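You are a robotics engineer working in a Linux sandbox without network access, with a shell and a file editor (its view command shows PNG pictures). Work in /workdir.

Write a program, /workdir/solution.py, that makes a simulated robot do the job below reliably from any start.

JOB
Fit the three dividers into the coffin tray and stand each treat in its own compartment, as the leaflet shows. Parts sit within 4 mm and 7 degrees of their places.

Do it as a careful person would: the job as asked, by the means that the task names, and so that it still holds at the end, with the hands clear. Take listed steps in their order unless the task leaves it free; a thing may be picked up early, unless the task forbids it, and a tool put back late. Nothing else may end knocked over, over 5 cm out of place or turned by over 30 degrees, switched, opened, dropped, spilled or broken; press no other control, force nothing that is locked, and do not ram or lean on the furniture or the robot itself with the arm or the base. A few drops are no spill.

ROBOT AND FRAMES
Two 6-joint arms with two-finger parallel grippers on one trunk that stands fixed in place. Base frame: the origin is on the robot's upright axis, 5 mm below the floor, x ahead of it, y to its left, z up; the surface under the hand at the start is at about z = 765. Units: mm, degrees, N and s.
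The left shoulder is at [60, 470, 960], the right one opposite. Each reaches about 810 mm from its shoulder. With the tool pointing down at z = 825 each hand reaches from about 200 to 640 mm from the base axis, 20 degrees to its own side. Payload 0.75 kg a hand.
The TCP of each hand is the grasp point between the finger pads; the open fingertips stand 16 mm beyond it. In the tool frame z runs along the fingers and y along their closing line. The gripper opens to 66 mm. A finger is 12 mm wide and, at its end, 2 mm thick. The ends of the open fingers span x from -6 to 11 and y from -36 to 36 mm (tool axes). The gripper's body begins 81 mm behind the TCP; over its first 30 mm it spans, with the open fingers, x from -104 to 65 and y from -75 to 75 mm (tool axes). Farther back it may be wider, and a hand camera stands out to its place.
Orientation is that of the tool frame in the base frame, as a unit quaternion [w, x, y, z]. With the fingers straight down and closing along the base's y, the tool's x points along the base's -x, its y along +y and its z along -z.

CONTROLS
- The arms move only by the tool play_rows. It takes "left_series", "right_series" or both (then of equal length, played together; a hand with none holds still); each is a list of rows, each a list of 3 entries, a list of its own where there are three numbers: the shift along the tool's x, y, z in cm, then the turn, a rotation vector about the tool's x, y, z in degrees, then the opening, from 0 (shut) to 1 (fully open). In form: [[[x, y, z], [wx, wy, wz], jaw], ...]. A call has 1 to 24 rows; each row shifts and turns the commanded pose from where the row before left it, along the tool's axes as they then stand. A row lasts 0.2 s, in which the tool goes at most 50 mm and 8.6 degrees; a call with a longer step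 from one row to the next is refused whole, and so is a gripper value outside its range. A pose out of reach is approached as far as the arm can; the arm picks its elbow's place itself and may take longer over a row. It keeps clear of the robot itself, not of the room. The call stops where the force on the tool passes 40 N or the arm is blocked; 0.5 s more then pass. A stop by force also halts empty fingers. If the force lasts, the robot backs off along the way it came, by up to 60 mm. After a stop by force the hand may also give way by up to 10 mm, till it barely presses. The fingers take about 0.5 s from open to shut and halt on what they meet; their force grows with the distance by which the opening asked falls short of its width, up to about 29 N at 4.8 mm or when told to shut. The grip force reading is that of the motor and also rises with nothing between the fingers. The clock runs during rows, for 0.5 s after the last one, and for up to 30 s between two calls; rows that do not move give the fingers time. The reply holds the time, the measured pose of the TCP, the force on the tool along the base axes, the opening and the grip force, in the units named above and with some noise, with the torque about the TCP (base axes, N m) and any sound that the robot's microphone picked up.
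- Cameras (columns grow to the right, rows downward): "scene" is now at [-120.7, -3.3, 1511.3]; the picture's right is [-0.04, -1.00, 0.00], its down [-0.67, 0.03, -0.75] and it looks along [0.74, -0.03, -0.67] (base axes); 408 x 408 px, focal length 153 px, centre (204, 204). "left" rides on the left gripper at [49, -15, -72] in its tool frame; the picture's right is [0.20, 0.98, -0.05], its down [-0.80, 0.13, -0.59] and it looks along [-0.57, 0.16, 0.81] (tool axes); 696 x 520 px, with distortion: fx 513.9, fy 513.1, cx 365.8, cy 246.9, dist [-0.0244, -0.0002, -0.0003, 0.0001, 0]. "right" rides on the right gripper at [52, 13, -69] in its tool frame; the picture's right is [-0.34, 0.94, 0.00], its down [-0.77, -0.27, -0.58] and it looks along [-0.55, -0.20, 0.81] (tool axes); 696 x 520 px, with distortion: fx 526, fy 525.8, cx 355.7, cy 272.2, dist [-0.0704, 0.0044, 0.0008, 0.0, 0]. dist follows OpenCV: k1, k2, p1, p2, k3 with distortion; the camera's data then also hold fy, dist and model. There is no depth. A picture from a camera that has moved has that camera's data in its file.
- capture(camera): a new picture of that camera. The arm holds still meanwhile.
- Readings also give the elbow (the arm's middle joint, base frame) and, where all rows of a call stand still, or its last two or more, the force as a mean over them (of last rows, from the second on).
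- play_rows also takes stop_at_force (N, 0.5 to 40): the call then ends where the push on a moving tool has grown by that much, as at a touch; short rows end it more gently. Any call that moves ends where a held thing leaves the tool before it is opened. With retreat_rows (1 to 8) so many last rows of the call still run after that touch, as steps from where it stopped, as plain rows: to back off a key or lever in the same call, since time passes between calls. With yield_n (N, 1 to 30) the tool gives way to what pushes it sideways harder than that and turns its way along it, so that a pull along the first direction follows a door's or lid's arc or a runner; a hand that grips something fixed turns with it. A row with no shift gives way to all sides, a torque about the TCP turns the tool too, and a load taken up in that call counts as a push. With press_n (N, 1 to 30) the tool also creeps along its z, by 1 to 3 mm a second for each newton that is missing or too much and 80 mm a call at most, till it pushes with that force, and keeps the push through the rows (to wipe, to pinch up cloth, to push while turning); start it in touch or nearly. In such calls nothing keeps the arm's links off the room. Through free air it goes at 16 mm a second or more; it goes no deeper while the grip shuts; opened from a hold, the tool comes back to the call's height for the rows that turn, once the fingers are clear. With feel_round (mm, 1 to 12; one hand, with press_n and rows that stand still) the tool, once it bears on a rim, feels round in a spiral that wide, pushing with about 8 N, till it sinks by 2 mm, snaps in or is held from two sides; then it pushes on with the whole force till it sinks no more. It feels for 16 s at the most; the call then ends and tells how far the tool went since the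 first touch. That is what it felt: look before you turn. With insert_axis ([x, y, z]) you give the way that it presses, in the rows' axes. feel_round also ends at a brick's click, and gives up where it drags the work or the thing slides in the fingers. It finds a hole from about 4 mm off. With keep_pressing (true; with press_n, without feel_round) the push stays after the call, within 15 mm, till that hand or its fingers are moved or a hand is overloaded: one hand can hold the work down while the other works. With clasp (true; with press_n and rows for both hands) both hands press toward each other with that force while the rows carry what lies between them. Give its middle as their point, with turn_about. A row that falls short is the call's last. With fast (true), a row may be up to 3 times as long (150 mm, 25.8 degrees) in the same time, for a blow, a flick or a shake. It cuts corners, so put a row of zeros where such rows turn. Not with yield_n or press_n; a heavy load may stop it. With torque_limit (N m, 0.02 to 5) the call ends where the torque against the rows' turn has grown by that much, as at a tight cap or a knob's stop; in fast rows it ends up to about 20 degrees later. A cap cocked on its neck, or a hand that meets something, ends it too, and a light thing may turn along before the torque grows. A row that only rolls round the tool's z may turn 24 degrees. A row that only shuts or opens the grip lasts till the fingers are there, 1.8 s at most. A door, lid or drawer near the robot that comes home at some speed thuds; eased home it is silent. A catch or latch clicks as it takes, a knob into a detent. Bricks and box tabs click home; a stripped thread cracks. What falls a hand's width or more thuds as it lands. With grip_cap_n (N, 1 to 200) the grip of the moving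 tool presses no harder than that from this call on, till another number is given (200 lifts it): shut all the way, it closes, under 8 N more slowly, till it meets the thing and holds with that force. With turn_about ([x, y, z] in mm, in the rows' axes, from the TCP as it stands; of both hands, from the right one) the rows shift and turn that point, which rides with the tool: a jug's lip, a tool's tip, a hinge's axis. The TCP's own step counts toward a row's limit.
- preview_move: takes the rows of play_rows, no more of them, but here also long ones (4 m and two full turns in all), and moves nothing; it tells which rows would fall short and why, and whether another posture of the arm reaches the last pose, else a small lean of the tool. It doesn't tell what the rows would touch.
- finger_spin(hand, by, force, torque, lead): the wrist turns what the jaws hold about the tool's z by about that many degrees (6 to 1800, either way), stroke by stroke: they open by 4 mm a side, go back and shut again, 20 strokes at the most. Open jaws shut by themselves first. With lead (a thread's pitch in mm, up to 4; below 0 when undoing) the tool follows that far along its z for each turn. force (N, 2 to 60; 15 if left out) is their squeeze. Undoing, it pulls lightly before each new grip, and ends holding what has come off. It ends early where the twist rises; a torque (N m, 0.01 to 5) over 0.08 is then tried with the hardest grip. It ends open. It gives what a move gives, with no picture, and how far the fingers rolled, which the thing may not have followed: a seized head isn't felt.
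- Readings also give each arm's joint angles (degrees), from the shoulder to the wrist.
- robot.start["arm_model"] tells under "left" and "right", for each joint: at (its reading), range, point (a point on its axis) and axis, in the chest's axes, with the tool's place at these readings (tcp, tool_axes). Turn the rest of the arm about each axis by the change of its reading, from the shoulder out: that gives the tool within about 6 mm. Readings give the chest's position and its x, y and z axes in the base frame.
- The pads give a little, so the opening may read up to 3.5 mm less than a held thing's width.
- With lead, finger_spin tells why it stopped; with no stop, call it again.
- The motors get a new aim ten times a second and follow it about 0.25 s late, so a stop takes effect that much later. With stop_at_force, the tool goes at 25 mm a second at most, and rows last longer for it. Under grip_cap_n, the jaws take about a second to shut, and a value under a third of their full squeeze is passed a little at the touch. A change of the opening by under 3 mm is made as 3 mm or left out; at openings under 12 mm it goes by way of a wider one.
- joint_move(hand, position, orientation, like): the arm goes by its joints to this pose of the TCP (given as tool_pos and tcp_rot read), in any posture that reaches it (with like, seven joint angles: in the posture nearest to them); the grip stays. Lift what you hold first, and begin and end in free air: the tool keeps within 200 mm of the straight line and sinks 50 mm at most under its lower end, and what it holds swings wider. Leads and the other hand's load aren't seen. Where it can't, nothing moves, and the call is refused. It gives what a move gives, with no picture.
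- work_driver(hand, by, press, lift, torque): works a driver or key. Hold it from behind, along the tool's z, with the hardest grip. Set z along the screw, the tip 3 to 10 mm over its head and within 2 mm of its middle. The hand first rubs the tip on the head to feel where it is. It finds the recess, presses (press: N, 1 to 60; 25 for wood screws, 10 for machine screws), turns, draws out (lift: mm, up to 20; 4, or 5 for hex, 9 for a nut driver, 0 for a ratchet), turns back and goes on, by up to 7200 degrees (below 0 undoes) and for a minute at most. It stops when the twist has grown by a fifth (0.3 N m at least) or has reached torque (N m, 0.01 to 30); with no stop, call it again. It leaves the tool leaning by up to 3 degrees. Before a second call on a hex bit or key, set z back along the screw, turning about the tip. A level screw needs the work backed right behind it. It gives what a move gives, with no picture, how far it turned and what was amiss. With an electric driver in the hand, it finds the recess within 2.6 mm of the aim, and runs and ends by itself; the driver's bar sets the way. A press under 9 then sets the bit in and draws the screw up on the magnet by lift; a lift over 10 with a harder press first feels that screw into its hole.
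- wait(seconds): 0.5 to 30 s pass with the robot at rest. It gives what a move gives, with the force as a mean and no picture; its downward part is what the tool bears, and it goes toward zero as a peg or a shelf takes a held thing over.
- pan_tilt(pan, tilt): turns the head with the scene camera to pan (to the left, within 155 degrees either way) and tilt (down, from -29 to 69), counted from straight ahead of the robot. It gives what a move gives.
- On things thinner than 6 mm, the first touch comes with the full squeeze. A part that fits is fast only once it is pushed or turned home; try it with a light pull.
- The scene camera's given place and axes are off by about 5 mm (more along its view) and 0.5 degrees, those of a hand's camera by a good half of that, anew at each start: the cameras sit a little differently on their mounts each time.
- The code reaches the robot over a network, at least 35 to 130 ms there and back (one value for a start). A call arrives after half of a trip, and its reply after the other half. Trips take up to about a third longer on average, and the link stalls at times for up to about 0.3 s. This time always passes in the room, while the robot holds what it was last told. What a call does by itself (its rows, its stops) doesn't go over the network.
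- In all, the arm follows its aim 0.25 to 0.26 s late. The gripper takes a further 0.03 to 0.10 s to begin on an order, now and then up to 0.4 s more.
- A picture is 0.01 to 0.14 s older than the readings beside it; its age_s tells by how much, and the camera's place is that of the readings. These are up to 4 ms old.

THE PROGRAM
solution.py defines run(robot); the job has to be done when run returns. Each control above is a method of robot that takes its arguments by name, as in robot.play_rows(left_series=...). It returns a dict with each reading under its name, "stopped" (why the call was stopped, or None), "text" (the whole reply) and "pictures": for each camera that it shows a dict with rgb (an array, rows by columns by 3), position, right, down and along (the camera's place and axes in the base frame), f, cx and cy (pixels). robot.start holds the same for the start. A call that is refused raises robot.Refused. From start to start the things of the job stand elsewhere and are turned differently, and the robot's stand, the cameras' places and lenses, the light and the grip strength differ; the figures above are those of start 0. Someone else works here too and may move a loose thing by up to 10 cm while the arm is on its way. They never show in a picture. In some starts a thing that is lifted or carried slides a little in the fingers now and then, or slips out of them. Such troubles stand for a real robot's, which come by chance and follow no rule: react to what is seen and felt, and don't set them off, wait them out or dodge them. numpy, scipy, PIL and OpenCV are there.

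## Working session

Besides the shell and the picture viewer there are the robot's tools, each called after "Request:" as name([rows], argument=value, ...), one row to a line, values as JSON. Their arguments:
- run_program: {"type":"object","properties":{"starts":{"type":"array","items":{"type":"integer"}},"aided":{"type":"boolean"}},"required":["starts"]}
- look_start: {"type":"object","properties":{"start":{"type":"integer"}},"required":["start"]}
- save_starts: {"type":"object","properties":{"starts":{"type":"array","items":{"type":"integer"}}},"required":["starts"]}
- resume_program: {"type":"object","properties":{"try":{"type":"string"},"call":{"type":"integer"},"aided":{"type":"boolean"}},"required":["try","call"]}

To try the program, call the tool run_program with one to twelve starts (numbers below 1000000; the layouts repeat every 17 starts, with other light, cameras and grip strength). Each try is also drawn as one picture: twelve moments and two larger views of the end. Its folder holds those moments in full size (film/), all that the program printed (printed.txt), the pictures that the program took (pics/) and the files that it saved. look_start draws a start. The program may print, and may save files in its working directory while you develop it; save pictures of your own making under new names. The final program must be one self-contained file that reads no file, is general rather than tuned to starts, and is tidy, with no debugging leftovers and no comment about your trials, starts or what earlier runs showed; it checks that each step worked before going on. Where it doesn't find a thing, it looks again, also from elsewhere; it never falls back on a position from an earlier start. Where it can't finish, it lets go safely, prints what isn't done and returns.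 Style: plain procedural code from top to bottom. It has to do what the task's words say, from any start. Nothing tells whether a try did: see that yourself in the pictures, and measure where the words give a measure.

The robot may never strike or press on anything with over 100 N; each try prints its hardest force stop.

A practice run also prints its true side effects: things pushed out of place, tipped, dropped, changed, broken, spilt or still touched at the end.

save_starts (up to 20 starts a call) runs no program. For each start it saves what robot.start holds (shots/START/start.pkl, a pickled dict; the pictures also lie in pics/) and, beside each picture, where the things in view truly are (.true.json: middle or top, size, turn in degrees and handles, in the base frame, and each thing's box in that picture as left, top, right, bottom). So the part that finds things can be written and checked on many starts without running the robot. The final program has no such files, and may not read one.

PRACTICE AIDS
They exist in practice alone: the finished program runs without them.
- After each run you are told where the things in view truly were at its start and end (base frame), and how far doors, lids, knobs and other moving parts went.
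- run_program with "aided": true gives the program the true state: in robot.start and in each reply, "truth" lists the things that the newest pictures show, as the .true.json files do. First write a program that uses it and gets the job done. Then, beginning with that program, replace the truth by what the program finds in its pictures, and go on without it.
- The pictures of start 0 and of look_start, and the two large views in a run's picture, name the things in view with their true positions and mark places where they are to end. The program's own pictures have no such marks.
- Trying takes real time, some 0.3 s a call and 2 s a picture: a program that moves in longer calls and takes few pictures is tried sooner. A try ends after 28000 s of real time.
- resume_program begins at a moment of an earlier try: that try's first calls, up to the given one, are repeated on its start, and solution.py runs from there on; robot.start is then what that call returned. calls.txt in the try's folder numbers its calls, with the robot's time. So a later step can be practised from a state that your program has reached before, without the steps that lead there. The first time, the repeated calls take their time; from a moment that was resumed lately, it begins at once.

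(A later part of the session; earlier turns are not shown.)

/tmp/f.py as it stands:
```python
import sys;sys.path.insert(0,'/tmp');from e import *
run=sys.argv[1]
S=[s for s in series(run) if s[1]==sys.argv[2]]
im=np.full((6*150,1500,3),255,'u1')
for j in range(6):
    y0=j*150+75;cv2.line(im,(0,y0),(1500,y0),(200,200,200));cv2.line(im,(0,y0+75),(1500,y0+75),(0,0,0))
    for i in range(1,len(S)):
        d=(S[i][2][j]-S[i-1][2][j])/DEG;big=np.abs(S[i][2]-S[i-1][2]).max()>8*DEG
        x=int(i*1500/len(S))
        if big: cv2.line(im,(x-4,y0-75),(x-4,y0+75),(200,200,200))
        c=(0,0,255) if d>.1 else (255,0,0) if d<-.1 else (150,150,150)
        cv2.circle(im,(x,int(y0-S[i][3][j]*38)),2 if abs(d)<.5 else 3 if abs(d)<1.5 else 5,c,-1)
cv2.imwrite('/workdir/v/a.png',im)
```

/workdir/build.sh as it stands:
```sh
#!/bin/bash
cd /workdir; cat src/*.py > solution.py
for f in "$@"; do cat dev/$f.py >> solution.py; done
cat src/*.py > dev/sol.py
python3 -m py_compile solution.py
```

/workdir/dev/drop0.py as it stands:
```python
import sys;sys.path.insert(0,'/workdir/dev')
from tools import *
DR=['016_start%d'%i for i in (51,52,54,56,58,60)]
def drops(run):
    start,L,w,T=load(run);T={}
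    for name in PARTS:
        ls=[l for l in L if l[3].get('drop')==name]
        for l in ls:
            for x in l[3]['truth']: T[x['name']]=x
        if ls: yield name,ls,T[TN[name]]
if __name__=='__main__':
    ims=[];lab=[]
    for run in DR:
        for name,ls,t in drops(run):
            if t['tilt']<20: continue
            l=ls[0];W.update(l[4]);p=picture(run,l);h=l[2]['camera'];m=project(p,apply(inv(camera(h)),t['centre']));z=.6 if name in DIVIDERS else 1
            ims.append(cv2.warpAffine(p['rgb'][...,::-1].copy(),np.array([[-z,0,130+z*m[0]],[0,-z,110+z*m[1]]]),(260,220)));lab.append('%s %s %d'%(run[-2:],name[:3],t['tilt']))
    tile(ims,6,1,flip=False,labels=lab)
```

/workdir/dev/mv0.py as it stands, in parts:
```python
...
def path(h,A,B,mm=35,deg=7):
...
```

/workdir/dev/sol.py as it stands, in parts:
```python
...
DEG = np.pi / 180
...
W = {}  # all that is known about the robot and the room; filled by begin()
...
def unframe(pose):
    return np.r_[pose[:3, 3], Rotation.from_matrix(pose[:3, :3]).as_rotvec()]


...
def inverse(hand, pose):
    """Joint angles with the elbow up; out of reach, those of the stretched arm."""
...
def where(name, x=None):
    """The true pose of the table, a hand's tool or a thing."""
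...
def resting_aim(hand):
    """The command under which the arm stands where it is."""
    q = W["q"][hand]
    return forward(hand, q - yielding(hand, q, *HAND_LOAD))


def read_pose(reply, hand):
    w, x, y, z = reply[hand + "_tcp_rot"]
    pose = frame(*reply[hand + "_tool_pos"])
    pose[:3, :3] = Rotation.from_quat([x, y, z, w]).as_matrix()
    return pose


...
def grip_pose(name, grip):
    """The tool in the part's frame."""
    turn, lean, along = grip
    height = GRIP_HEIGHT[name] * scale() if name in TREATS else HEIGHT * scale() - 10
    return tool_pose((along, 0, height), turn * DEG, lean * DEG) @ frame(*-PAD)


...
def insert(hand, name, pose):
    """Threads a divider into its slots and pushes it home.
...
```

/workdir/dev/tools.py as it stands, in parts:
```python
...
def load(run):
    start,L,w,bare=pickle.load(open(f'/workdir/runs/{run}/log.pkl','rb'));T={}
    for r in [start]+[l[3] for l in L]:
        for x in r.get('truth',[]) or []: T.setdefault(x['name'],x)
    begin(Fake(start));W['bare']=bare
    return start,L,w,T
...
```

```bash
cd /workdir && ls runs | tail -8; ls runs/015_start51; ls runs/001* runs/002* 2>/dev/null | head -20; cat dev/t_fall.py; cat dev/tools.py; cat dev/drops.py
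```

```text
015_start61
015_start62
016_start51
016_start52
016_start54
016_start56
016_start58
016_start60
calls.txt
film
film.png
log.pkl
notes.txt
pics
printed.txt
solution.py
tags.pkl
runs/002_start1:
pics
import sys;sys.path.insert(0,'/workdir/dev')
from drop0 import *
np.set_printoptions(precision=0)
R=[];oe=sol.evidence
def ev(v,n):
    m=oe(v,n);R.append((m,tilt(where(n))/DEG,middle(n),where(n)));return m
sol.evidence=ev
def setup(run,ls):
    W.update(pickle.loads(pickle.dumps(ls[0][4])));views=[];h=ls[0][2]['camera']
    for n in PARTS:
        if n in W['lost'] and n!=ls[0][3]['drop']: del W['on'][n]
    if 'tray' in W['lost']: del W['on']['tray'];put('tray','table',frame(2000,0,0),np.zeros(6))
    W['lost']&=set(W['on'])
    for l in ls:
        p=picture(run,l);W['robot'].capture=lambda camera:{'pictures':{h:p}};views+=look([h])[0]
    return views
if __name__=='__main__':
  for run in [DR[int(i)] for i in sys.argv[1]]:
    for name,ls,t in drops(run):
        if sys.argv[2:] and name[:3] not in sys.argv[2:]: continue
        views=setup(run,ls);R.clear();t0=time.time();ok=hunt(views,name,middle(name),125)
        good=[r[0] for r in R if norm(r[2]-t['centre'])<7 and abs(r[1]-t['tilt'])<12];bad=[r for r in R if norm(r[2]-t['centre'])>=7 or abs(r[1]-t['tilt'])>=12];b=max(bad,key=lambda r:r[0],default=(0,0,t['centre']))
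        print(run[-2:],name[:3],t['tilt'],'->',ok and '%d %s'%(tilt(where(name))/DEG,middle(name)-t['centre']),'good %.2f(%d) bad %.2f(%d,%dmm) %ds'%(max(good,default=0),len(good),b[0],b[1],norm(np.subtract(b[2],t['centre'])),time.time()-t0),flush=True)
import sys,pickle,json,time,glob
sys.path.insert(0,'/workdir/dev')
import numpy as np,cv2,sol
from sol import *
np.set_printoptions(precision=2,suppress=True,linewidth=200)
TN={'tray':'coffin tray','long divider':'long cross divider','short divider':'short cross divider','middle divider':'middle divider','ghost':'meringue ghost','marshmallow':'lime marshmallow','cupcake':'mini cupcake','brownie':'cobweb brownie','pumpkin':'pumpkin cake'}
RUNS=('004_start0','004_start1','004_start3','004_start6','004_start14')
class Fake:
    def __init__(s,start): s.start=start
def draw(pic,uv,good=None,im=None):
    im=pic['rgb'][...,::-1].copy() if im is None else im
    for i,p in enumerate(uv): cv2.circle(im,(int(p[0]*8),int(p[1]*8)),8,(0,255,0) if good is None or good[i] else (255,0,255),-1,cv2.LINE_AA,3)
    return im
def tile(ims,cols,sc,out='/workdir/v/a.png',flip=True,labels=None):
    ims=[cv2.resize(i[::-1,::-1] if flip else i,None,fx=sc,fy=sc,interpolation=cv2.INTER_AREA) for i in ims]
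    for im,l in zip(ims,labels or []): cv2.putText(im,str(l),(3,14),0,.5,(0,255,255),1)
    while len(ims)%cols: ims.append(ims[0]*0)
    cv2.imwrite(out,np.vstack([np.hstack(ims[i:i+cols]) for i in range(0,len(ims),cols)]))
def truepose(t): return frame(*t['centre'][:2],t['foot_top_z'][0],rz=t['yaw']*DEG)
def oldviews(run):
    L=pickle.load(open(f'/workdir/runs/{run}/log.pkl','rb'));T={};out=[]
    for t,r in L:
        for x in r.get('truth',[]): T[x['name']]=x
    for t,r in L:
        if t[0]!='cap': last=(t,r)
        elif t[1]!='scene': out.append((t[1],r['pictures'][t[1]],last[1],last[0]))
    return out,T,L[0][1]
def shot_truth(i):
    t={}
    for c in ('scene','left','right'):
        for x in json.load(open(f'/workdir/shots/{i%17}/pics/000_{c}.true.json'))['things']: t.setdefault(x['name'],x)
    return t
SURVEYS=['007_start%d'%i for i in (0,1,2,3)]+['008_start21']+['007_start%d'%i for i in (5,6,7,8)]+['008_start%d'%i for i in range(26,34)]
def load(run):
    start,L,w,bare=pickle.load(open(f'/workdir/runs/{run}/log.pkl','rb'));T={}
    for r in [start]+[l[3] for l in L]:
        for x in r.get('truth',[]) or []: T.setdefault(x['name'],x)
    begin(Fake(start));W['bare']=bare
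    return start,L,w,T
def picture(run,l):
    c=l[2]['camera'];p=dict(l[3]['pictures'][c])
    for f in sorted(glob.glob(f'/workdir/runs/{run}/pics/*_{c}.json')):
        if f not in JS: JS[f]=json.load(open(f))
        j=JS[f]
        if np.allclose(j['position'],p['position'],atol=.051) and abs(j.get('age_s',0)-p.get('age_s',0))<1e-6 and '/000_' not in f:
            p['rgb']=cv2.imread(f[:-4]+'png')[...,::-1].copy();p['file']=f[:-4]+'png';return p
JS={}
def collect(robot):
    begin(robot);survey();rg=np.random.default_rng(int(table_z()*1000))
    for name in PARTS:
        if name in W['lost']: continue
        hand=nearest_hand(middle(name));park(OTHER[hand])
        if not go_and_look(hand,cloud(name),name)[1][name]: continue
        plan=plan_move(name)
        if plan is None: continue
        _,hand,grip,onto,pose=plan;park(OTHER[hand])
        if not pick(hand,name,grip,()): continue
        share=rg.choice([0,0,rg.uniform(.3,1)]);way=((where(onto)@pose)-where(name))[:2,3]*share
        up=frame(z=rg.uniform(10,30)+(share>0)*25)@where(hand);move(hand,raised(hand,up,0),10)
        goal=frame(*way)@up@(frame(ry=rg.choice([-1,1])*28*DEG,rx=rg.uniform(-25,25)*DEG) if name in TREATS else frame(rz=rg.uniform(-10,10)*DEG))
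        move(hand,raised(hand,goal,0),20);set_jaw(hand,66,rows=3);still_held(hand)
        spot=middle(name);hand,points=nearest_hand(spot),disc(100,44,(20,))+[*spot[:2],table_z()];park(OTHER[hand]);W['searching']=True
        for turn in (0,-40,40): go_and_look(hand,points,azimuth=bearing(hand,spot)+turn*DEG);LOG[-1][3]['drop']=name
        W['searching']=False;t=TRUTH[TN[name]];print(robot.n,name[:3],'%.1f'%share,t['tilt'],np.array(t['centre'])-[*spot[:2],table_z()])
        put(name,'table',frame(*t['centre'],rz=t['yaw']*DEG)@frame(rx=t['tilt']*DEG)@frame(*-SHAPES[name]['middle']),doubt(5,5,5,5))
run=wrapped(collect)
```

```bash
cd /workdir && ./build.sh hooks trace && cat dev/drop0.py
```

```text
import sys;sys.path.insert(0,'/workdir/dev')
from tools import *
DR=['016_start%d'%i for i in (51,52,54,56,58,60)]
def drops(run):
    start,L,w,T=load(run);T={}
    for name in PARTS:
        ls=[l for l in L if l[3].get('drop')==name]
        for l in ls:
            for x in l[3]['truth']: T[x['name']]=x
        if ls: yield name,ls,T[TN[name]]
if __name__=='__main__':
    ims=[];lab=[]
    for run in DR:
        for name,ls,t in drops(run):
            if t['tilt']<20: continue
            l=ls[0];W.update(l[4]);p=picture(run,l);h=l[2]['camera'];m=project(p,apply(inv(camera(h)),t['centre']));z=.6 if name in DIVIDERS else 1
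            ims.append(cv2.warpAffine(p['rgb'][...,::-1].copy(),np.array([[-z,0,130+z*m[0]],[0,-z,110+z*m[1]]]),(260,220)));lab.append('%s %s %d'%(run[-2:],name[:3],t['tilt']))
    tile(ims,6,1,flip=False,labels=lab)
```

Request:
run_program(starts=[63,64,65,66,67,68], aided=true)

```text
start 63: the program ran to its end; ended at 867 s after 545 calls; force stops 0; side effects: none; picture: runs/017_start63/film.png
truly, at the start (base frame, mm): coffin tray middle [563.0, -16.0, 779.0], turned -107.0 degrees; long cross divider middle [529.0, 194.0, 784.0], turned 157.0 degrees; short cross divider middle [563.0, 274.0, 784.0], turned 157.0 degrees; middle divider middle [546.0, 234.0, 784.0], turned 157.0 degrees; meringue ghost middle [480.0, -335.0, 796.0], turned -173.0 degrees; lime marshmallow middle [369.0, -218.0, 788.0], turned 103.0 degrees; mini cupcake middle [530.0, -258.0, 794.0], turned -3.0 degrees; cobweb brownie middle [451.0, -271.0, 785.0], turned -107.0 degrees; pumpkin cake middle [368.0, -281.0, 790.0], turned 56.0 degrees; divider holder middle [546.0, 234.0, 769.0], turned -113.0 degrees; white serving slab middle [432.0, -278.0, 766.0], turned -103.0 degrees
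truly, at the end (base frame, mm): coffin tray middle [528.0, 1.0, 779.0], turned -107.0 degrees; long cross divider middle [545.0, 52.0, 787.0], turned 162.0 degrees; short cross divider middle [516.0, -39.0, 787.0], turned 162.0 degrees; middle divider middle [540.0, 37.0, 787.0], turned -108.0 degrees; meringue ghost middle [584.0, 77.0, 797.0], turned -108.0 degrees; lime marshmallow middle [526.0, 96.0, 790.0], turned -4.0 degrees; mini cupcake middle [559.0, -4.0, 796.0], turned -170.0 degrees; cobweb brownie middle [498.0, 15.0, 787.0], turned -170.0 degrees; pumpkin cake middle [502.0, -83.0, 792.0], turned 7.0 degrees; white serving slab middle [432.0, -278.0, 766.0], turned -103.0 degrees; divider holder middle [547.0, 235.0, 769.0], turned -113.0 degrees
truly, parts that move: pizza box lid turns from 0 (shut) to 125 (open) degrees: -0 at the start, -0 to -0 on the way, -0 at the end; straw box flap turns from 0 (shut) to 88 (open) degrees: 0 at the start, 0 to 0 on the way, 0 at the end
0-30 survey True
34-34 pull r [-37.8  13.7]
All dividers and treats are in place.
VERDICT OK lon 1.5/1/0 sho 0.5/1/0 mid 1.2/0/0 gho 1.3/0/0 mar 1.3/0/0 cup 1.3/0/0 bro 1.1/0/0 pum 0.5/0/0
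cpu 72 calls 545

start 64: the program ran to its end; ended at 404 s after 202 calls; force stops 0; side effects: none; picture: runs/017_start64/film.png
truly, at the start (base frame, mm): coffin tray middle [544.0, 13.0, 786.0], turned -74.0 degrees; long cross divider middle [438.0, 213.0, 791.0], turned 159.0 degrees; short cross divider middle [471.0, 297.0, 791.0], turned 159.0 degrees; middle divider middle [454.0, 255.0, 791.0], turned 159.0 degrees; meringue ghost middle [511.0, -194.0, 803.0], turned -174.0 degrees; lime marshmallow middle [661.0, -260.0, 795.0], turned -44.0 degrees; mini cupcake middle [569.0, -242.0, 801.0], turned -100.0 degrees; cobweb brownie middle [637.0, -179.0, 792.0], turned 80.0 degrees; pumpkin cake middle [510.0, -264.0, 798.0], turned -59.0 degrees; divider holder middle [454.0, 255.0, 776.0], turned -111.0 degrees; white serving slab middle [584.0, -229.0, 772.0], turned -91.0 degrees; sweets board leaflet middle [797.0, -75.0, 898.0], turned -77.0 degrees
truly, at the end (base frame, mm): coffin tray middle [543.0, 13.0, 786.0], turned -74.0 degrees; long cross divider middle [528.0, 66.0, 794.0], turned 16.0 degrees; short cross divider middle [554.0, -29.0, 794.0], turned 16.0 degrees; middle divider middle [480.0, 219.0, 786.0], turned -170.0 degrees; meringue ghost middle [511.0, -194.0, 803.0], turned -174.0 degrees; lime marshmallow middle [661.0, -260.0, 795.0], turned -44.0 degrees; mini cupcake middle [569.0, -242.0, 801.0], turned -100.0 degrees; cobweb brownie middle [637.0, -179.0, 792.0], turned 80.0 degrees; pumpkin cake middle [510.0, -264.0, 798.0], turned -59.0 degrees; pizza box lid middle [458.0, 610.0, 805.0], turned to -0.0 degrees (shut 0.0, open 125.0); pizza box middle [443.0, 606.0, 788.0], turned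 104.0 degrees; divider holder middle [455.0, 257.0, 776.0], turned -111.0 degrees
truly, parts that move: pizza box lid turns from 0 (shut) to 125 (open) degrees: -0 at the start, -0 to -0 on the way, -0 at the end; straw box flap turns from 0 (shut) to 88 (open) degrees: 0 at the start, 0 to 0 on the way, 0 at the end
0-31 survey True
#182 STOP  (left hand): the held thing left the tool; the comma []
182-185 GONE
194-194 hunt mid 90
197-197 NOPLAN middle divider
200-200 NOPLAN middle divider
Not in place: middle divider, ghost, marshmallow, cupcake, brownie, pumpkin
VERDICT FAIL lon 1.1/0/0 sho 1.3/0/0 mid 176.9/96/90 gho 307.6/99/0 mar 394.4/0/0 cup 269.2/0/0 bro 227.0/0/0 pum 198.4/0/0
cpu 92 calls 202

start 65: the program ran to its end; ended at 800 s after 500 calls; force stops 0; side effects: none; picture: runs/017_start65/film.png
truly, at the start (base frame, mm): coffin tray middle [574.0, -24.0, 783.0], turned -81.0 degrees; long cross divider middle [503.0, 169.0, 788.0], turned -177.0 degrees; short cross divider middle [484.0, 258.0, 788.0], turned -177.0 degrees; middle divider middle [500.0, 214.0, 788.0], turned -177.0 degrees; meringue ghost middle [637.0, -317.0, 800.0], turned 84.0 degrees; lime marshmallow middle [510.0, -354.0, 793.0], turned -61.0 degrees; mini cupcake middle [650.0, -252.0, 799.0], turned 167.0 degrees; cobweb brownie middle [591.0, -280.0, 790.0], turned 98.0 degrees; pumpkin cake middle [512.0, -265.0, 795.0], turned -127.0 degrees; white serving slab middle [574.0, -298.0, 770.0], turned -83.0 degrees; divider holder middle [500.0, 214.0, 773.0], turned -87.0 degrees
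truly, at the end (base frame, mm): coffin tray middle [540.0, -32.0, 783.0], turned -81.0 degrees; long cross divider middle [532.0, 23.0, 792.0], turned -171.0 degrees; short cross divider middle [547.0, -75.0, 792.0], turned 9.0 degrees; middle divider middle [535.0, 6.0, 792.0], turned -81.0 degrees; meringue ghost middle [557.0, 64.0, 802.0], turned -81.0 degrees; lime marshmallow middle [494.0, 54.0, 795.0], turned -53.0 degrees; mini cupcake middle [571.0, -20.0, 801.0], turned 131.0 degrees; cobweb brownie middle [507.0, -33.0, 792.0], turned 136.0 degrees; pumpkin cake middle [554.0, -121.0, 797.0], turned -90.0 degrees; pizza box lid middle [465.0, 566.0, 804.0], turned to -0.0 degrees (shut 0.0, open 125.0); pizza box middle [450.0, 562.0, 786.0], turned 105.0 degrees; white serving slab middle [574.0, -298.0, 770.0], turned -83.0 degrees; divider holder middle [500.0, 215.0, 773.0], turned -87.0 degrees
truly, parts that move: pizza box lid turns from 0 (shut) to 125 (open) degrees: -0 at the start, -0 to -0 on the way, -0 at the end; straw box flap turns from 0 (shut) to 88 (open) degrees: 0 at the start, 0 to 0 on the way, 0 at the end
0-31 survey True
35-35 pull l [-37.4 -13.8]
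All dividers and treats are in place.
VERDICT OK lon 1.0/0/0 sho 1.0/0/0 mid 1.2/0/0 gho 1.0/0/0 mar 1.0/0/0 cup 1.9/0/0 bro 1.3/0/0 pum 0.8/0/0
cpu 67 calls 500

start 66: the program ran to its end; ended at 804 s after 484 calls; force stops 0; side effects: none; picture: runs/017_start66/film.png
truly, at the start (base frame, mm): coffin tray middle [472.0, -125.0, 777.0], turned -87.0 degrees; long cross divider middle [482.0, 53.0, 781.0], turned -171.0 degrees; short cross divider middle [469.0, 139.0, 781.0], turned -171.0 degrees; middle divider middle [475.0, 96.0, 781.0], turned -171.0 degrees; meringue ghost middle [479.0, -325.0, 793.0], turned -99.0 degrees; lime marshmallow middle [346.0, -374.0, 786.0], turned -3.0 degrees; mini cupcake middle [379.0, -306.0, 792.0], turned 99.0 degrees; cobweb brownie middle [406.0, -369.0, 783.0], turned 104.0 degrees; pumpkin cake middle [468.0, -398.0, 788.0], turned 15.0 degrees; white serving slab middle [425.0, -362.0, 763.0], turned -100.0 degrees; divider holder middle [475.0, 96.0, 767.0], turned -81.0 degrees; sweets board leaflet middle [724.0, -226.0, 903.0], turned -94.0 degrees
truly, at the end (base frame, mm): coffin tray middle [471.0, -120.0, 777.0], turned -88.0 degrees; long cross divider middle [468.0, -66.0, 784.0], turned -178.0 degrees; short cross divider middle [472.0, -161.0, 784.0], turned -178.0 degrees; middle divider middle [469.0, -82.0, 784.0], turned -88.0 degrees; meringue ghost middle [498.0, -29.0, 795.0], turned -87.0 degrees; lime marshmallow middle [437.0, -31.0, 788.0], turned 74.0 degrees; mini cupcake middle [502.0, -112.0, 793.0], turned -100.0 degrees; cobweb brownie middle [440.0, -116.0, 784.0], turned 91.0 degrees; pumpkin cake middle [475.0, -206.0, 790.0], turned -73.0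 degrees; white serving slab middle [425.0, -362.0, 763.0], turned -100.0 degrees; pizza box lid middle [592.0, 459.0, 796.0], turned to -0.0 degrees (shut 0.0, open 125.0); pizza box middle [576.0, 460.0, 778.0], turned 88.0 degrees
truly, parts that move: pizza box lid turns from 0 (shut) to 125 (open) degrees: -0 at the start, -0 to -0 on the way, -0 at the end; straw box flap turns from 0 (shut) to 88 (open) degrees: 0 at the start, 0 to 0 on the way, 0 at the end
0-31 survey True
293-299 gho>tray 0.69
All dividers and treats are in place.
VERDICT OK lon 1.2/0/0 sho 0.8/0/0 mid 1.1/0/0 gho 0.8/1/0 mar 0.5/0/0 cup 2.0/0/0 bro 1.1/0/0 pum 1.9/0/0
cpu 64 calls 484

start 67: the program ran to its end; ended at 914 s after 530 calls; force stops 0; side effects: none; picture: runs/017_start67/film.png
truly, at the start (base frame, mm): coffin tray middle [515.0, -9.0, 777.0], turned -104.0 degrees; long cross divider middle [507.0, 166.0, 781.0], turned 166.0 degrees; short cross divider middle [528.0, 248.0, 781.0], turned 166.0 degrees; middle divider middle [518.0, 207.0, 781.0], turned 166.0 degrees; meringue ghost middle [521.0, -298.0, 793.0], turned 50.0 degrees; lime marshmallow middle [443.0, -224.0, 786.0], turned -18.0 degrees; mini cupcake middle [543.0, -202.0, 791.0], turned -51.0 degrees; cobweb brownie middle [395.0, -205.0, 783.0], turned -101.0 degrees; pumpkin cake middle [374.0, -291.0, 788.0], turned -50.0 degrees; white serving slab middle [450.0, -244.0, 764.0], turned -98.0 degrees; divider holder middle [518.0, 207.0, 767.0], turned -104.0 degrees; sweets board leaflet middle [742.0, -234.0, 901.0], turned -98.0 degrees
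truly, at the end (base frame, mm): coffin tray middle [514.0, -2.0, 777.0], turned -105.0 degrees; long cross divider middle [528.0, 48.0, 784.0], turned 165.0 degrees; short cross divider middle [503.0, -41.0, 784.0], turned 165.0 degrees; middle divider middle [524.0, 33.0, 784.0], turned -106.0 degrees; meringue ghost middle [564.0, 73.0, 794.0], turned -103.0 degrees; lime marshmallow middle [508.0, 89.0, 787.0], turned 130.0 degrees; mini cupcake middle [545.0, -5.0, 793.0], turned 143.0 degrees; cobweb brownie middle [485.0, 8.0, 784.0], turned -176.0 degrees; pumpkin cake middle [492.0, -85.0, 789.0], turned -94.0 degrees; white serving slab middle [450.0, -244.0, 764.0], turned -98.0 degrees; divider holder middle [518.0, 207.0, 767.0], turned -105.0 degrees
truly, parts that move: pizza box lid turns from 0 (shut) to 125 (open) degrees: -0 at the start, -0 to -0 on the way, -0 at the end; straw box flap turns from 0 (shut) to 88 (open) degrees: 0 at the start, 0 to 0 on the way, 0 at the end
0-30 survey True
235-235 other dest table
All dividers and treats are in place.
VERDICT OK lon 0.6/0/0 sho 0.7/0/0 mid 0.8/0/0 gho 1.6/2/0 mar 0.5/0/0 cup 0.2/0/0 bro 2.8/0/0 pum 1.4/0/0
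cpu 72 calls 530

start 68: the program ran to its end; ended at 997 s after 621 calls; force stops 0; side effects: none; picture: runs/017_start68/film.png
truly, at the start (base frame, mm): coffin tray middle [409.0, 60.0, 782.0], turned -84.0 degrees; long cross divider middle [399.0, 330.0, 786.0], turned 151.0 degrees; short cross divider middle [439.0, 403.0, 786.0], turned 151.0 degrees; middle divider middle [419.0, 366.0, 786.0], turned 151.0 degrees; meringue ghost middle [365.0, -226.0, 798.0], turned -66.0 degrees; lime marshmallow middle [372.0, -160.0, 791.0], turned -81.0 degrees; mini cupcake middle [508.0, -235.0, 797.0], turned 86.0 degrees; cobweb brownie middle [416.0, -225.0, 788.0], turned -94.0 degrees; pumpkin cake middle [494.0, -142.0, 793.0], turned 84.0 degrees; white serving slab middle [425.0, -205.0, 769.0], turned -83.0 degrees; divider holder middle [419.0, 366.0, 772.0], turned -119.0 degrees; sweets board leaflet middle [681.0, -83.0, 892.0], turned -89.0 degrees
truly, at the end (base frame, mm): coffin tray middle [407.0, 70.0, 782.0], turned -85.0 degrees; long cross divider middle [402.0, 122.0, 789.0], turned 5.0 degrees; short cross divider middle [410.0, 30.0, 789.0], turned -175.0 degrees; middle divider middle [403.0, 107.0, 789.0], turned -85.0 degrees; meringue ghost middle [429.0, 159.0, 799.0], turned -85.0 degrees; lime marshmallow middle [369.0, 153.0, 792.0], turned -32.0 degrees; mini cupcake middle [438.0, 77.0, 797.0], turned 133.0 degrees; cobweb brownie middle [376.0, 74.0, 789.0], turned -60.0 degrees; pumpkin cake middle [412.0, -13.0, 794.0], turned 146.0 degrees; divider holder middle [418.0, 366.0, 772.0], turned -119.0 degrees; pizza box lid middle [491.0, 657.0, 804.0], turned to -0.0 degrees (shut 0.0,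 open 125.0); pizza box middle [474.0, 656.0, 785.0], turned 92.0 degrees; white serving slab middle [425.0, -205.0, 769.0], turned -83.0 degrees; flask cap middle [708.0, 392.0, 986.0], turned 79.0 degrees
truly, parts that move: pizza box lid turns from 0 (shut) to 125 (open) degrees: -0 at the start, -0 to -0 on the way, -0 at the end; straw box flap turns from 0 (shut) to 88 (open) degrees: 0 at the start, 0 to 0 on the way, 0 at the end
0-31 survey True
324-330 cup>tray 1.08
371-382 PICK FAILED bro
385-397 PICK FAILED bro
441-447 bro>tray 0.90
489-501 PICK FAILED pum
505-516 PICK FAILED pum
552-558 pum>tray 1.08
600-606 pum>tray 0.65
All dividers and treats are in place.
VERDICT OK lon 0.6/0/0 sho 0.5/0/0 mid 1.6/0/0 gho 0.4/0/0 mar 1.1/0/0 cup 1.1/0/0 bro 1.8/0/0 pum 2.5/0/0
cpu 73 calls 621
```

```bash
cd /workdir && cat dev/calls.py dev/lag.py dev/cmp.py; python3 dev/calls.py 017_start68 371 397; grep -n "bro\|pum\|cup" runs/017_start68/notes.txt
```

```text
# calls.py run a b : compact list of calls
import sys;sys.path.insert(0,'/workdir/dev')
from tools import *
np.set_printoptions(precision=0)
run=sys.argv[1];start,L,w,T=load(run)
for l in L:
    if not int(sys.argv[2])<=l[0]<=int(sys.argv[3]): continue
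    if l[1]!='play_rows': print(l[0],l[1],l[2].get('camera','')[:1],end=' | ');continue
    h=[h for h in HANDS if h+'_series' in l[2]][0];r=l[3];rows=l[2][h+'_series']
    print(l[0],h[0],len(rows),'jaw %.0f gap %.1f'%(rows[-1][2]*66,r[h+'_opening']),np.array(r[h+'_tool_pos']),'q',inverse(h,read_pose(r,h))/DEG,'F',np.array(r[h+'_ft_force']),'STOP' if r['stopped'] else '')
# lag.py run hand a b: aim - q per call
import sys;sys.path.insert(0,'/workdir/dev')
from tools import *
def lags(run):
    start,L,w,T=load(run);aim=dict(W['aim']);out=[]
    for l in L:
        if l[1]!='play_rows': continue
        h=[h for h in HANDS if h+'_series' in l[2]][0];r=l[3];rows=l[2][h+'_series'];a0=inverse(h,aim[h]);path=[a0]
        for s in rows: aim[h]=aim[h]@frame(*np.array(s[0])*10,*np.array(s[1])*DEG);path.append(inverse(h,aim[h]))
        q0=W['q'][h];q=W['q'][h]=inverse(h,read_pose(r,h))
        cut=bool(r['stopped'] or 'out of reach' in r['text'])
        out.append(dict(n=l[0],h=h,q=q,dq=q-q0,lag=inverse(h,aim[h])-inverse(h,resting_aim(h)),cut=cut,rows=len(rows),path=np.array(path),r=r))
        if cut: aim[h]=resting_aim(h)
    return out,w
if __name__=='__main__':
    out,w=lags(sys.argv[1])
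    for o in out:
        if o['h'][0]==sys.argv[2] and int(sys.argv[3])<=o['n']<=int(sys.argv[4]) and abs(o['dq']).max()>.1*DEG: print(o['n'],o['rows'],'dq',(o['dq']/DEG).round(1),'lag',o['lag']/DEG,'CUT'*o['cut'])
    print({h:(w['play'][h]/DEG,w['sag'][h]/DEG) for h in HANDS})
# cmp.py run name first last : truth vs estimate (after each picture) in the seat's frame
import sys;sys.path.insert(0,'/workdir/dev')
from tools import *
np.set_printoptions(precision=1)
def series(run):
    start,L,w,T=load(run);T={};C=[l for l in L if l[1]=='capture']
    for l,nx in zip(C,C[1:]):
        for x in l[3].get('truth',[]): T[x['name']]=x
        W.update(nx[4]);W['q']=l[4]['q']
        yield l,dict(T),{x['name'] for x in l[3].get('truth',[])}
if __name__=='__main__':
  run,name=sys.argv[1],[n for n in THINGS if n.startswith(sys.argv[2])][0]
  for l,T,fresh in series(run):
    if not int(sys.argv[3])<=l[0]<=int(sys.argv[4]) or TN[name] not in fresh: continue
    t=T[TN[name]];s=T['coffin tray']['size'][0]/269;S=truepose(T['coffin tray'])@seat(name);m=SHAPES[name]['middle']*s
    e=inv(where('tray')@seat(name))@where(name)
    print(l[0],l[2]['camera'][0],l[4]['on'][name][:2],W['on'][name][:2],'true',apply(inv(S),t['centre'])-m,t['tilt'],'est',apply(e,m)-m,round(tilt(e)/DEG),'tray',T['coffin tray']['centre'][:2])
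371 capture r | 372 r 20 jaw 66 gap 65.5 [ 402. -251.  862.] q [ 25.  13. 116.  24.  41. -64.] F [ 4.  3. -2.] 
373 r 2 jaw 66 gap 65.5 [ 402. -251.  862.] q [ 25.  13. 116.  24.  41. -64.] F [ 3.  1. -2.] 
374 capture r | 375 r 5 jaw 66 gap 65.5 [ 407. -231.  837.] q [ 27.  19. 114.  25.  38. -64.] F [-3. -3.  0.] 
376 capture r | 377 r 2 jaw 53 gap 52.5 [ 407. -230.  837.] q [ 28.  19. 113.  25.  37. -64.] F [-1. -1.  1.] 
378 r 7 jaw 53 gap 52.5 [ 408. -223.  808.] q [ 28.  23. 113.  28.  33. -67.] F [-3. -2.  1.] 
379 r 3 jaw 53 gap 52.5 [ 410. -222.  807.] q [ 28.  23. 113.  28.  33. -67.] F [-2. -2.  2.] 
380 r 2 jaw 53 gap 52.5 [ 410. -222.  807.] q [ 28.  23. 113.  28.  34. -67.] F [-2. -1.  1.] 
381 r 14 jaw 53 gap 52.5 [ 405. -236.  882.] q [ 27.  13. 112.  22.  45. -61.] F [ 0. -0. -3.] 
382 r 2 jaw 66 gap 65.5 [ 405. -237.  882.] q [ 27.  13. 112.  22.  45. -61.] F [-0.  1. -3.] 
383 r 14 jaw 66 gap 65.5 [ 414. -181.  876.] q [41. 21. 99. -4. 51. 24.] F [-3. -4.  0.] 
384 r 2 jaw 66 gap 65.5 [ 414. -181.  876.] q [41. 21. 99. -4. 51. 24.] F [-3. -3.  0.] 
385 capture r | 386 r 24 jaw 66 gap 65.5 [ 415. -188.  863.] q [ 45.  35.  78. -14.  80. 140.] F [-4. -3.  1.] 
387 r 2 jaw 66 gap 65.5 [ 416. -188.  863.] q [ 45.  35.  78. -15.  80. 141.] F [-2. -3. -0.] 
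388 r 2 jaw 66 gap 65.5 [ 416. -188.  863.] q [ 45.  35.  78. -15.  80. 141.] F [-2. -3. -0.] 
389 capture r | 390 r 6 jaw 66 gap 65.5 [ 413. -210.  839.] q [ 43.  34.  85. -15.  75. 141.] F [ 3.  5. -2.] 
391 capture r | 392 r 2 jaw 53 gap 52.5 [ 414. -211.  839.] q [ 43.  34.  85. -15.  75. 141.] F [ 3.  4. -2.] 
393 r 7 jaw 53 gap 52.5 [ 413. -218.  808.] q [ 42.  37.  88. -16.  70. 141.] F [-1.  0.  1.] 
394 r 2 jaw 53 gap 52.5 [ 414. -218.  807.] q [ 42.  37.  87. -16.  70. 141.] F [-4. -3.  1.] 
395 r 2 jaw 53 gap 52.5 [ 414. -218.  807.] q [ 42.  37.  87. -16.  70. 141.] F [ 1.  3. -1.] 
396 r 14 jaw 53 gap 52.5 [ 414. -202.  881.] q [ 43.  32.  81. -14.  81. 138.] F [ 0.  0. -3.] 
397 r 2 jaw 66 gap 65.5 [ 415. -202.  884.] q [ 43.  32.  80. -14.  82. 138.] F [ 0. -0. -1.] 
37:#292 cup 2.9 r (315, 30, 0) tray
39:#335 cup 0.1 l (120, -5, 0) tray
41:#366 cup misfit 0.54
42:#371 bro 0.7 r (75, 20, 0) tray
43:#385 bro 0.7 r (270, 20, 0) tray
44:#401 bro 0.7 r (165, 20, 0) tray
46:#451 bro 0.2 l (135, 0, 0) tray
48:#484 bro misfit 0.39
49:#489 pum 0.1 r (165, -10, 0) tray
50:#505 pum 0.4 r (45, 20, 0) tray
51:#519 pum 0.4 r (330, 20, 0) tray
53:#562 pum 0.7 r (210, -10, 0) tray
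```

```bash
cd /workdir && cat > dev/t1.py <<'E'
import sys;sys.path.insert(0,'/workdir/dev')
from tools import *
run='017_start68';start,L,w,T=load(run)
byn={l[0]:l for l in L}
def state_after(n): return next(l[4] for l in L if l[0]>n and l[1]=='capture')
for name,grip,cap,ends in (('brownie',(75,20,0),376,(378,379,380)),('brownie',(270,20,0),391,(393,394,395))):
    W.update(state_after(cap));goal=where(name)@grip_pose(name,grip)
    print('sag',W['sag']['right']/DEG,'play',W['play']['right']/DEG)
    for e in ends:
        W['q']['right']=inverse('right',read_pose(byn[e][3],'right'))
        d=where('right')[:3,3]-goal[:3,3];u=unframe(inv(goal)@where('right'))
        aim=byn[e][3]['aim']['right']
        print(e,d,u[3:]/DEG,'qerr',(inverse('right',where('right'))-inverse('right',goal))/DEG,'aim-rest',(inverse('right',aim)-inverse('right',resting_aim('right')))/DEG)
E
python3 dev/t1.py; python3 dev/lag.py 017_start68 r 280 400 | tail -45
```

```text
sag [-0.19  0.36 -0.33  0.7   0.7  -0.7 ] play [0.28 0.7  0.4  0.09 0.04 0.25]
378 [-6.05  1.97  0.28] [-0.9  -0.48 -0.06] qerr [ 0.2  -0.37  0.78  1.64  0.26 -1.35] aim-rest [ 0.21  0.43 -0.66 -2.3  -0.92  1.74]
379 [-4.76  2.07 -0.22] [-0.82 -0.41 -0.07] qerr [ 0.17 -0.17  0.51  1.43  0.26 -1.19] aim-rest [-0.32  0.36 -0.52 -2.17 -0.94  2.01]
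380 [-4.77  2.07 -0.32] [-0.82 -0.24 -0.17] qerr [ 0.24 -0.13  0.42  1.08  0.35 -0.92] aim-rest [-0.37  0.4  -0.49 -1.85 -1.04  1.78]
sag [-0.16  0.33 -0.54  0.7   0.63 -0.7 ] play [0.3  0.7  0.38 0.13 0.03 0.25]
393 [-4.    4.09  0.03] [ 0.2   0.71 -0.85] qerr [ 0.42 -0.29  0.37  0.77 -0.38 -0.71] aim-rest [-0.42  0.58  0.45 -1.51 -0.34  1.68]
394 [-3.1   4.19 -1.07] [ 0.29  0.64 -0.87] qerr [ 0.36  0.01  0.05  0.77 -0.27 -0.78] aim-rest [-0.41  0.32  0.02 -1.54 -0.37  1.77]
395 [-2.4   4.19 -1.07] [ 0.2   0.71 -0.85] qerr [ 0.3   0.03  0.01  0.75 -0.37 -0.82] aim-rest [-0.37 -0.47  0.48 -1.52 -0.27  1.81]
302 24 dq [ 21.6  19.8 -46.6  13.6   2.8 -55.5] lag [ 0.43  0.13  0.43 -0.25 -0.28 -0.03] 
303 4 dq [ 0.1  1.3  1.8 -0.9 -3.1  1.1] lag [ 0.1   0.13  1.12 -0.1  -0.3   0.44] 
309 4 dq [ 0.3 -0.   2.8 -1.1 -3.   1.7] lag [ 0.33 -1.51  1.12 -0.44 -0.26  0.61] 
310 2 dq [-0.   0.2 -0.  -0.2  0.1  0.6] lag [ 0.08 -1.84  1.39 -0.35 -0.39  0.22] 
311 5 dq [ 0.   1.   1.7 -1.1 -3.1  1.8] lag [ 0.09  0.13  0.94 -0.11 -0.04 -0.03] 
312 2 dq [-0.  -0.1  0.2  0.   0.1 -0.1] lag [ 0.08 -0.51  0.67  0.01  0.08 -0.42] 
315 2 dq [-0.   0.2 -0.   0.4  0.1 -0.3] lag [ 0.1   0.24  0.27 -0.18  0.07 -0.22] 
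316 2 dq [ 0.   0.3 -0.1 -0.4  0.4  0.1] lag [ 0.12 -0.09  0.59 -0.08 -0.42  0.13] 
317 2 dq [-0.  -0.  -0.7  0.3  0.5 -0.3] lag [ 0.07 -1.43  1.1  -0.11 -0.84  0.17] 
318 2 dq [-0.  -0.1  0.3 -0.1 -0.7  0.2] lag [ 0.08 -1.43  0.7  -0.21 -0.    0.24] 
319 5 dq [ 0.  -0.   0.7 -0.1 -0.8  0.2] lag [ 0.04  0.39  0.33 -0.22  0.37  0.3 ] 
320 2 dq [-0.  -0.1  0.1  0.   0.7 -0.1] lag [ 0.07 -1.66  0.43 -0.11 -0.12  0.09] 
321 2 dq [ 0.  -0.1  0.1 -0.3  0.   0. ] lag [ 0.07 -1.62  0.18  0.18 -0.04  0.13] 
322 2 dq [-0.  -0.2 -0.2  0.3  0.3 -0.2] lag [ 0.07 -1.49  0.18  0.04 -0.15  0.2 ] 
323 2 dq [ 0.   0.1 -0.6 -0.1  0.5  0.1] lag [ 0.06 -1.11  0.62  0.1  -0.44 -0.06] 
324 6 dq [-0.1  0.   0.5  0.2 -0.7 -0. ] lag [ 0.08  0.21  0.35 -0.16  0.    0.11] 
325 3 dq [ 0.   0.1 -1.7 -0.   1.3 -0.1] lag [-0.03 -0.78  0.1   0.05 -0.05 -0.48] 
326 3 dq [ 0.   0.  -0.1 -0.   0.1 -0.1] lag [-0.05 -0.83  0.21  0.09 -0.17 -0.34] 
327 14 dq [ 1.6 -9.4  2.1  0.6  6.9 -1.3] lag [ 0.27 -1.51  0.92  0.04 -0.16 -0.01] 
328 2 dq [-0.  -0.3  0.7  0.  -0.4 -0.1] lag [ 0.28 -1.17  0.25 -0.01  0.29  0.08] 
331 24 dq [-62.4 -78.6  80.9  23.2  18.5 -49. ] lag [-0.63 -0.29  0.5   0.19  0.   -0.58] 
332 3 dq [-0.9  1.7  1.7  0.7 -1.4 -1.2] lag [-0.67  0.27  0.47  0.34 -0.03 -0.97] 
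347 24 dq [ 87.   65.3 -83.7 -28.2   8.7  74.7] lag [ 0.43  0.11  0.3  -0.12 -0.37  0.5 ] 
348 1 dq [-0.  -0.1  0.2  0.  -0.2  0. ] lag [ 0.45  0.2   0.15 -0.13 -0.2   0.46] 
369 18 dq [-49.1  -5.1  38.1  29.  -23.6 -28.9] lag [-0.3   0.12  0.    0.22 -0.38 -0.33] 
372 20 dq [ -13.1  -20.2   33.5   24.3  -23.4 -114. ] lag [-0.31 -0.91  0.5   0.28  0.06 -0.42] 
375 5 dq [ 2.4  5.3 -2.1  1.4 -3.3  0.4] lag [ 0.41  0.21 -0.16  0.02 -0.08  0.14] 
377 2 dq [ 0.2 -0.  -0.  -0.2 -0.3  0.2] lag [ 0.21  0.24 -0.11  0.24  0.2  -0.02] 
378 7 dq [ 0.7  4.6 -0.2  3.2 -4.  -3.1] lag [ 0.53  0.38 -0.43 -0.45  0.01  0.45] 
379 3 dq [-0.   0.2 -0.3 -0.2  0.   0.2] lag [-0.06  0.28 -0.35 -0.39  0.09  0.75] 
380 2 dq [ 0.1  0.  -0.1 -0.3  0.1  0.3] lag [-0.16  0.28 -0.38 -0.12  0.1   0.53] 
381 14 dq [ -1.7 -10.6  -1.2  -5.4  11.5   5.8] lag [-0.41 -1.02 -0.18  0.2   0.3   0.06] 
382 2 dq [-0.  -0.1  0.1 -0.2  0.  -0. ] lag [-0.39 -0.88 -0.3   0.36  0.3   0.06] 
383 14 dq [ 13.9   7.9 -12.9 -26.3   5.7  84.7] lag [ 0.36  0.2  -0.22  0.04  0.12  0.28] 
386 24 dq [  4.   14.6 -20.5 -10.2  29.6 116.4] lag [ 0.39  0.27 -0.25 -0.13  0.22  0.53] 
387 2 dq [-0.   0.2 -0.2 -0.2  0.1  0.9] lag [ 0.24  0.19 -0.15  0.06  0.2   0.22] 
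390 6 dq [-1.7 -0.9  6.5 -0.4 -5.8 -0.2] lag [-0.18 -1.15  0.48 -0.16 -0.07  0.06] 
392 2 dq [-0.1  0.  -0.  -0.2 -0.1 -0. ] lag [-0.07 -1.17  0.5  -0.01  0.06  0.09] 
393 7 dq [-0.5  2.1  2.9 -0.5 -4.9  0.3] lag [-0.23  0.21  0.51 -0.07  0.01  0.4 ] 
394 2 dq [-0.1  0.3 -0.3 -0.   0.1 -0.1] lag [-0.26 -0.01 -0.03 -0.1   0.05  0.43] 
396 14 dq [ 1.  -5.2 -6.6  1.8 11.5 -2.6] lag [ 0.48 -1.08 -0.48  0.05  0.37 -0.18] 
397 2 dq [ 0.  -0.1 -0.5  0.   0.4  0. ] lag [ 0.43 -1.   -0.02  0.02 -0.06 -0.19] 
398 24 dq [  -2.8  -11.    18.5    9.7  -30.2 -113.9] lag [-0.29 -1.14  0.52  0.35  0.06 -0.59] 
399 2 dq [ 0.  -0.1  0.2  0.2 -0.4 -0.4] lag [-0.14 -1.13  0.41  0.2   0.28 -0.72] 
{'left': (array([0.28, 0.8 , 0.43, 0.11, 0.09, 0.22]), array([ 0.05,  0.27, -0.49, -0.11,  0.68,  0.42])), 'right': (array([0.29, 0.76, 0.23, 0.26, 0.03, 0.18]), array([-0.28,  0.33, -0.62,  0.7 ,  0.69, -0.7 ]))}
```

```bash
cd /workdir && cat dev/drift.py; ls dev; ls -lt dev | head -12
```

```text
import sys;sys.path.insert(0,'/workdir/dev')
from lag import *
np.set_printoptions(precision=1)
for run in sys.argv[1:]:
    out,w=lags(run)
    for h in HANDS:
        o=[x for x in out if x['h']==h]
        print(run[-2:],h[0],' '.join('%d:%s'%(o[i]['n'],np.median([x['lag'][[1,2]] for x in o[i:i+25]],0)/DEG) for i in range(0,len(o)-10,25)))
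aided.py
base0.py
budget.py
cal0.py
calls.py
cams.pkl
cmp.py
drift.py
drop0.py
drops.py
ed.py
gather.py
hooks.py
instest.py
kin0.py
lag.py
lowering.py
mont.py
moved.py
mv0.py
ortho.py
par.sh
path.py
plot.py
replay.py
show.py
sol.py
stops.py
t1.py
t_fall.py
t_held.py
t_hunt.py
t_lag.py
t_lag2.py
t_plan.py
t_treat.py
threads.py
tools.py
trace.py
trayfits.pkl
trayfits2.pkl
vis0.py
total 516
-rw-r--r-- 1 agent agent    833 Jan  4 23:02 t1.py
-rw-r--r-- 1 agent agent  85411 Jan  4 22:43 sol.py
-rw-r--r-- 1 agent agent   1397 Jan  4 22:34 t_fall.py
-rw-r--r-- 1 agent agent    852 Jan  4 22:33 drop0.py
-rw-r--r-- 1 agent agent   1413 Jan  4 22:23 drops.py
-rw-r--r-- 1 agent agent   1956 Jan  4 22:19 t_treat.py
-rw-r--r-- 1 agent agent   1333 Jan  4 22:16 t_lag2.py
-rw-r--r-- 1 agent agent   1037 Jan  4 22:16 t_lag.py
-rw-r--r-- 1 agent agent   2787 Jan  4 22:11 hooks.py
-rw-r--r-- 1 agent agent   1376 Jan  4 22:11 replay.py
-rw-r--r-- 1 agent agent    345 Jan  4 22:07 drift.py
```

```bash
cd /workdir && cat dev/t_lag2.py; python3 dev/drift.py 015_start57 017_start68
```

```text
import sys;sys.path.insert(0,'/workdir/dev')
from lag import *
load('015_start51')
M=[o for o in pickle.load(open('/tmp/D.pkl','rb')) if 'move' in o['tag']]
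def ev(p0,s0,gs,gp,leak,clipv=.7):
    E=[];st={}
    for o in M:
        h=o['h'];s=st.setdefault((o['run'],h),dict(p=np.array(p0)*DEG,s=np.array(s0)*DEG,d=np.zeros(3)));q=o['q'];qb=q-o['dq']
        a0=q+o['lag'];a=inverse(h,frame(*s['d'])@forward(h,a0));eff=a+s['s']
        pred=np.clip(qb,eff-s['p'],eff+s['p']);E.append((forward(h,pred)-forward(h,q))[:3,3])
        lag=eff-q;way=np.sign(o['dq'])*(abs(o['dq'])>.12*DEG)
        sur=np.clip(lag-np.where(way,way*s['p'],lag.clip(-s['p'],s['p'])),-DEG,DEG)
        s['s']=s['s']-gs*sur;s['p']=np.clip(s['p']+gp*way*sur,.03*DEG,DEG)
        eff=a+s['s'];s['d']=s['d']+leak*(forward(h,eff-np.array(s0)*DEG)-forward(h,a))[:3,3]
        s['s']=np.clip(eff-inverse(h,frame(*s['d'])@forward(h,a0)),-clipv*DEG,clipv*DEG)
    E=np.array(E);return np.sqrt((E**2).mean(0)),np.sqrt((E**2).sum(1).mean())
old=[0.31,0.55,0.43,0.08,0.08,0.3];new=[.3,.76,.37,.08,.08,.2];s0=[0,.22,0,0,0,0]
print('old',ev(old,[0]*6,.2,.1,0))
for gs,gp,leak in ((0,0,0),(.1,.03,0),(.2,.1,0),(.2,.03,0),(.3,.03,0),(.2,.03,.2),(.3,.03,.2),(.2,.03,.5),(.3,.03,.5),(.2,.03,1),(.3,.03,1),(.4,.03,1),(.3,0,1),(.3,.08,1)): print(gs,gp,leak,ev(new,s0,gs,gp,leak))
57 l 1:[0.5 0.1] 56:[0.6 0.1] 99:[0.7 0.1] 146:[-0.  -0.1] 256:[ 0.9 -0.4] 315:[ 0.7 -0.3] 383:[ 0.6 -0.4] 461:[ 0.7 -0.3] 546:[-0.  -0.2]
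57 r 2:[ 0.3 -0.3] 184:[ 0.3 -0.3] 233:[-0.1  0.3] 269:[-0.3  0.9] 337:[-0.4  1. ] 403:[-1.  2.] 469:[-0.8  1.9] 504:[-1.2  1.1] 568:[-1.4  1.5] 603:[-0.7  1.5]
68 l 1:[ 0.2 -0.3] 56:[0.2 0.6] 103:[-0.1  0.7] 150:[-0.4  1. ] 223:[0.2 0.4] 268:[0.3 0.3] 344:[0.1 0.6] 458:[-0.4  0.3]
68 r 2:[ 0.3 -0.3] 201:[0.2 0.2] 293:[-0.1  0.4] 327:[0.2 0. ] 393:[-0.   0.2] 428:[0.  0.4] 492:[-1.   0.3] 525:[0.  0.2] 556:[0.  0.4] 593:[-0.7  0.4]
```

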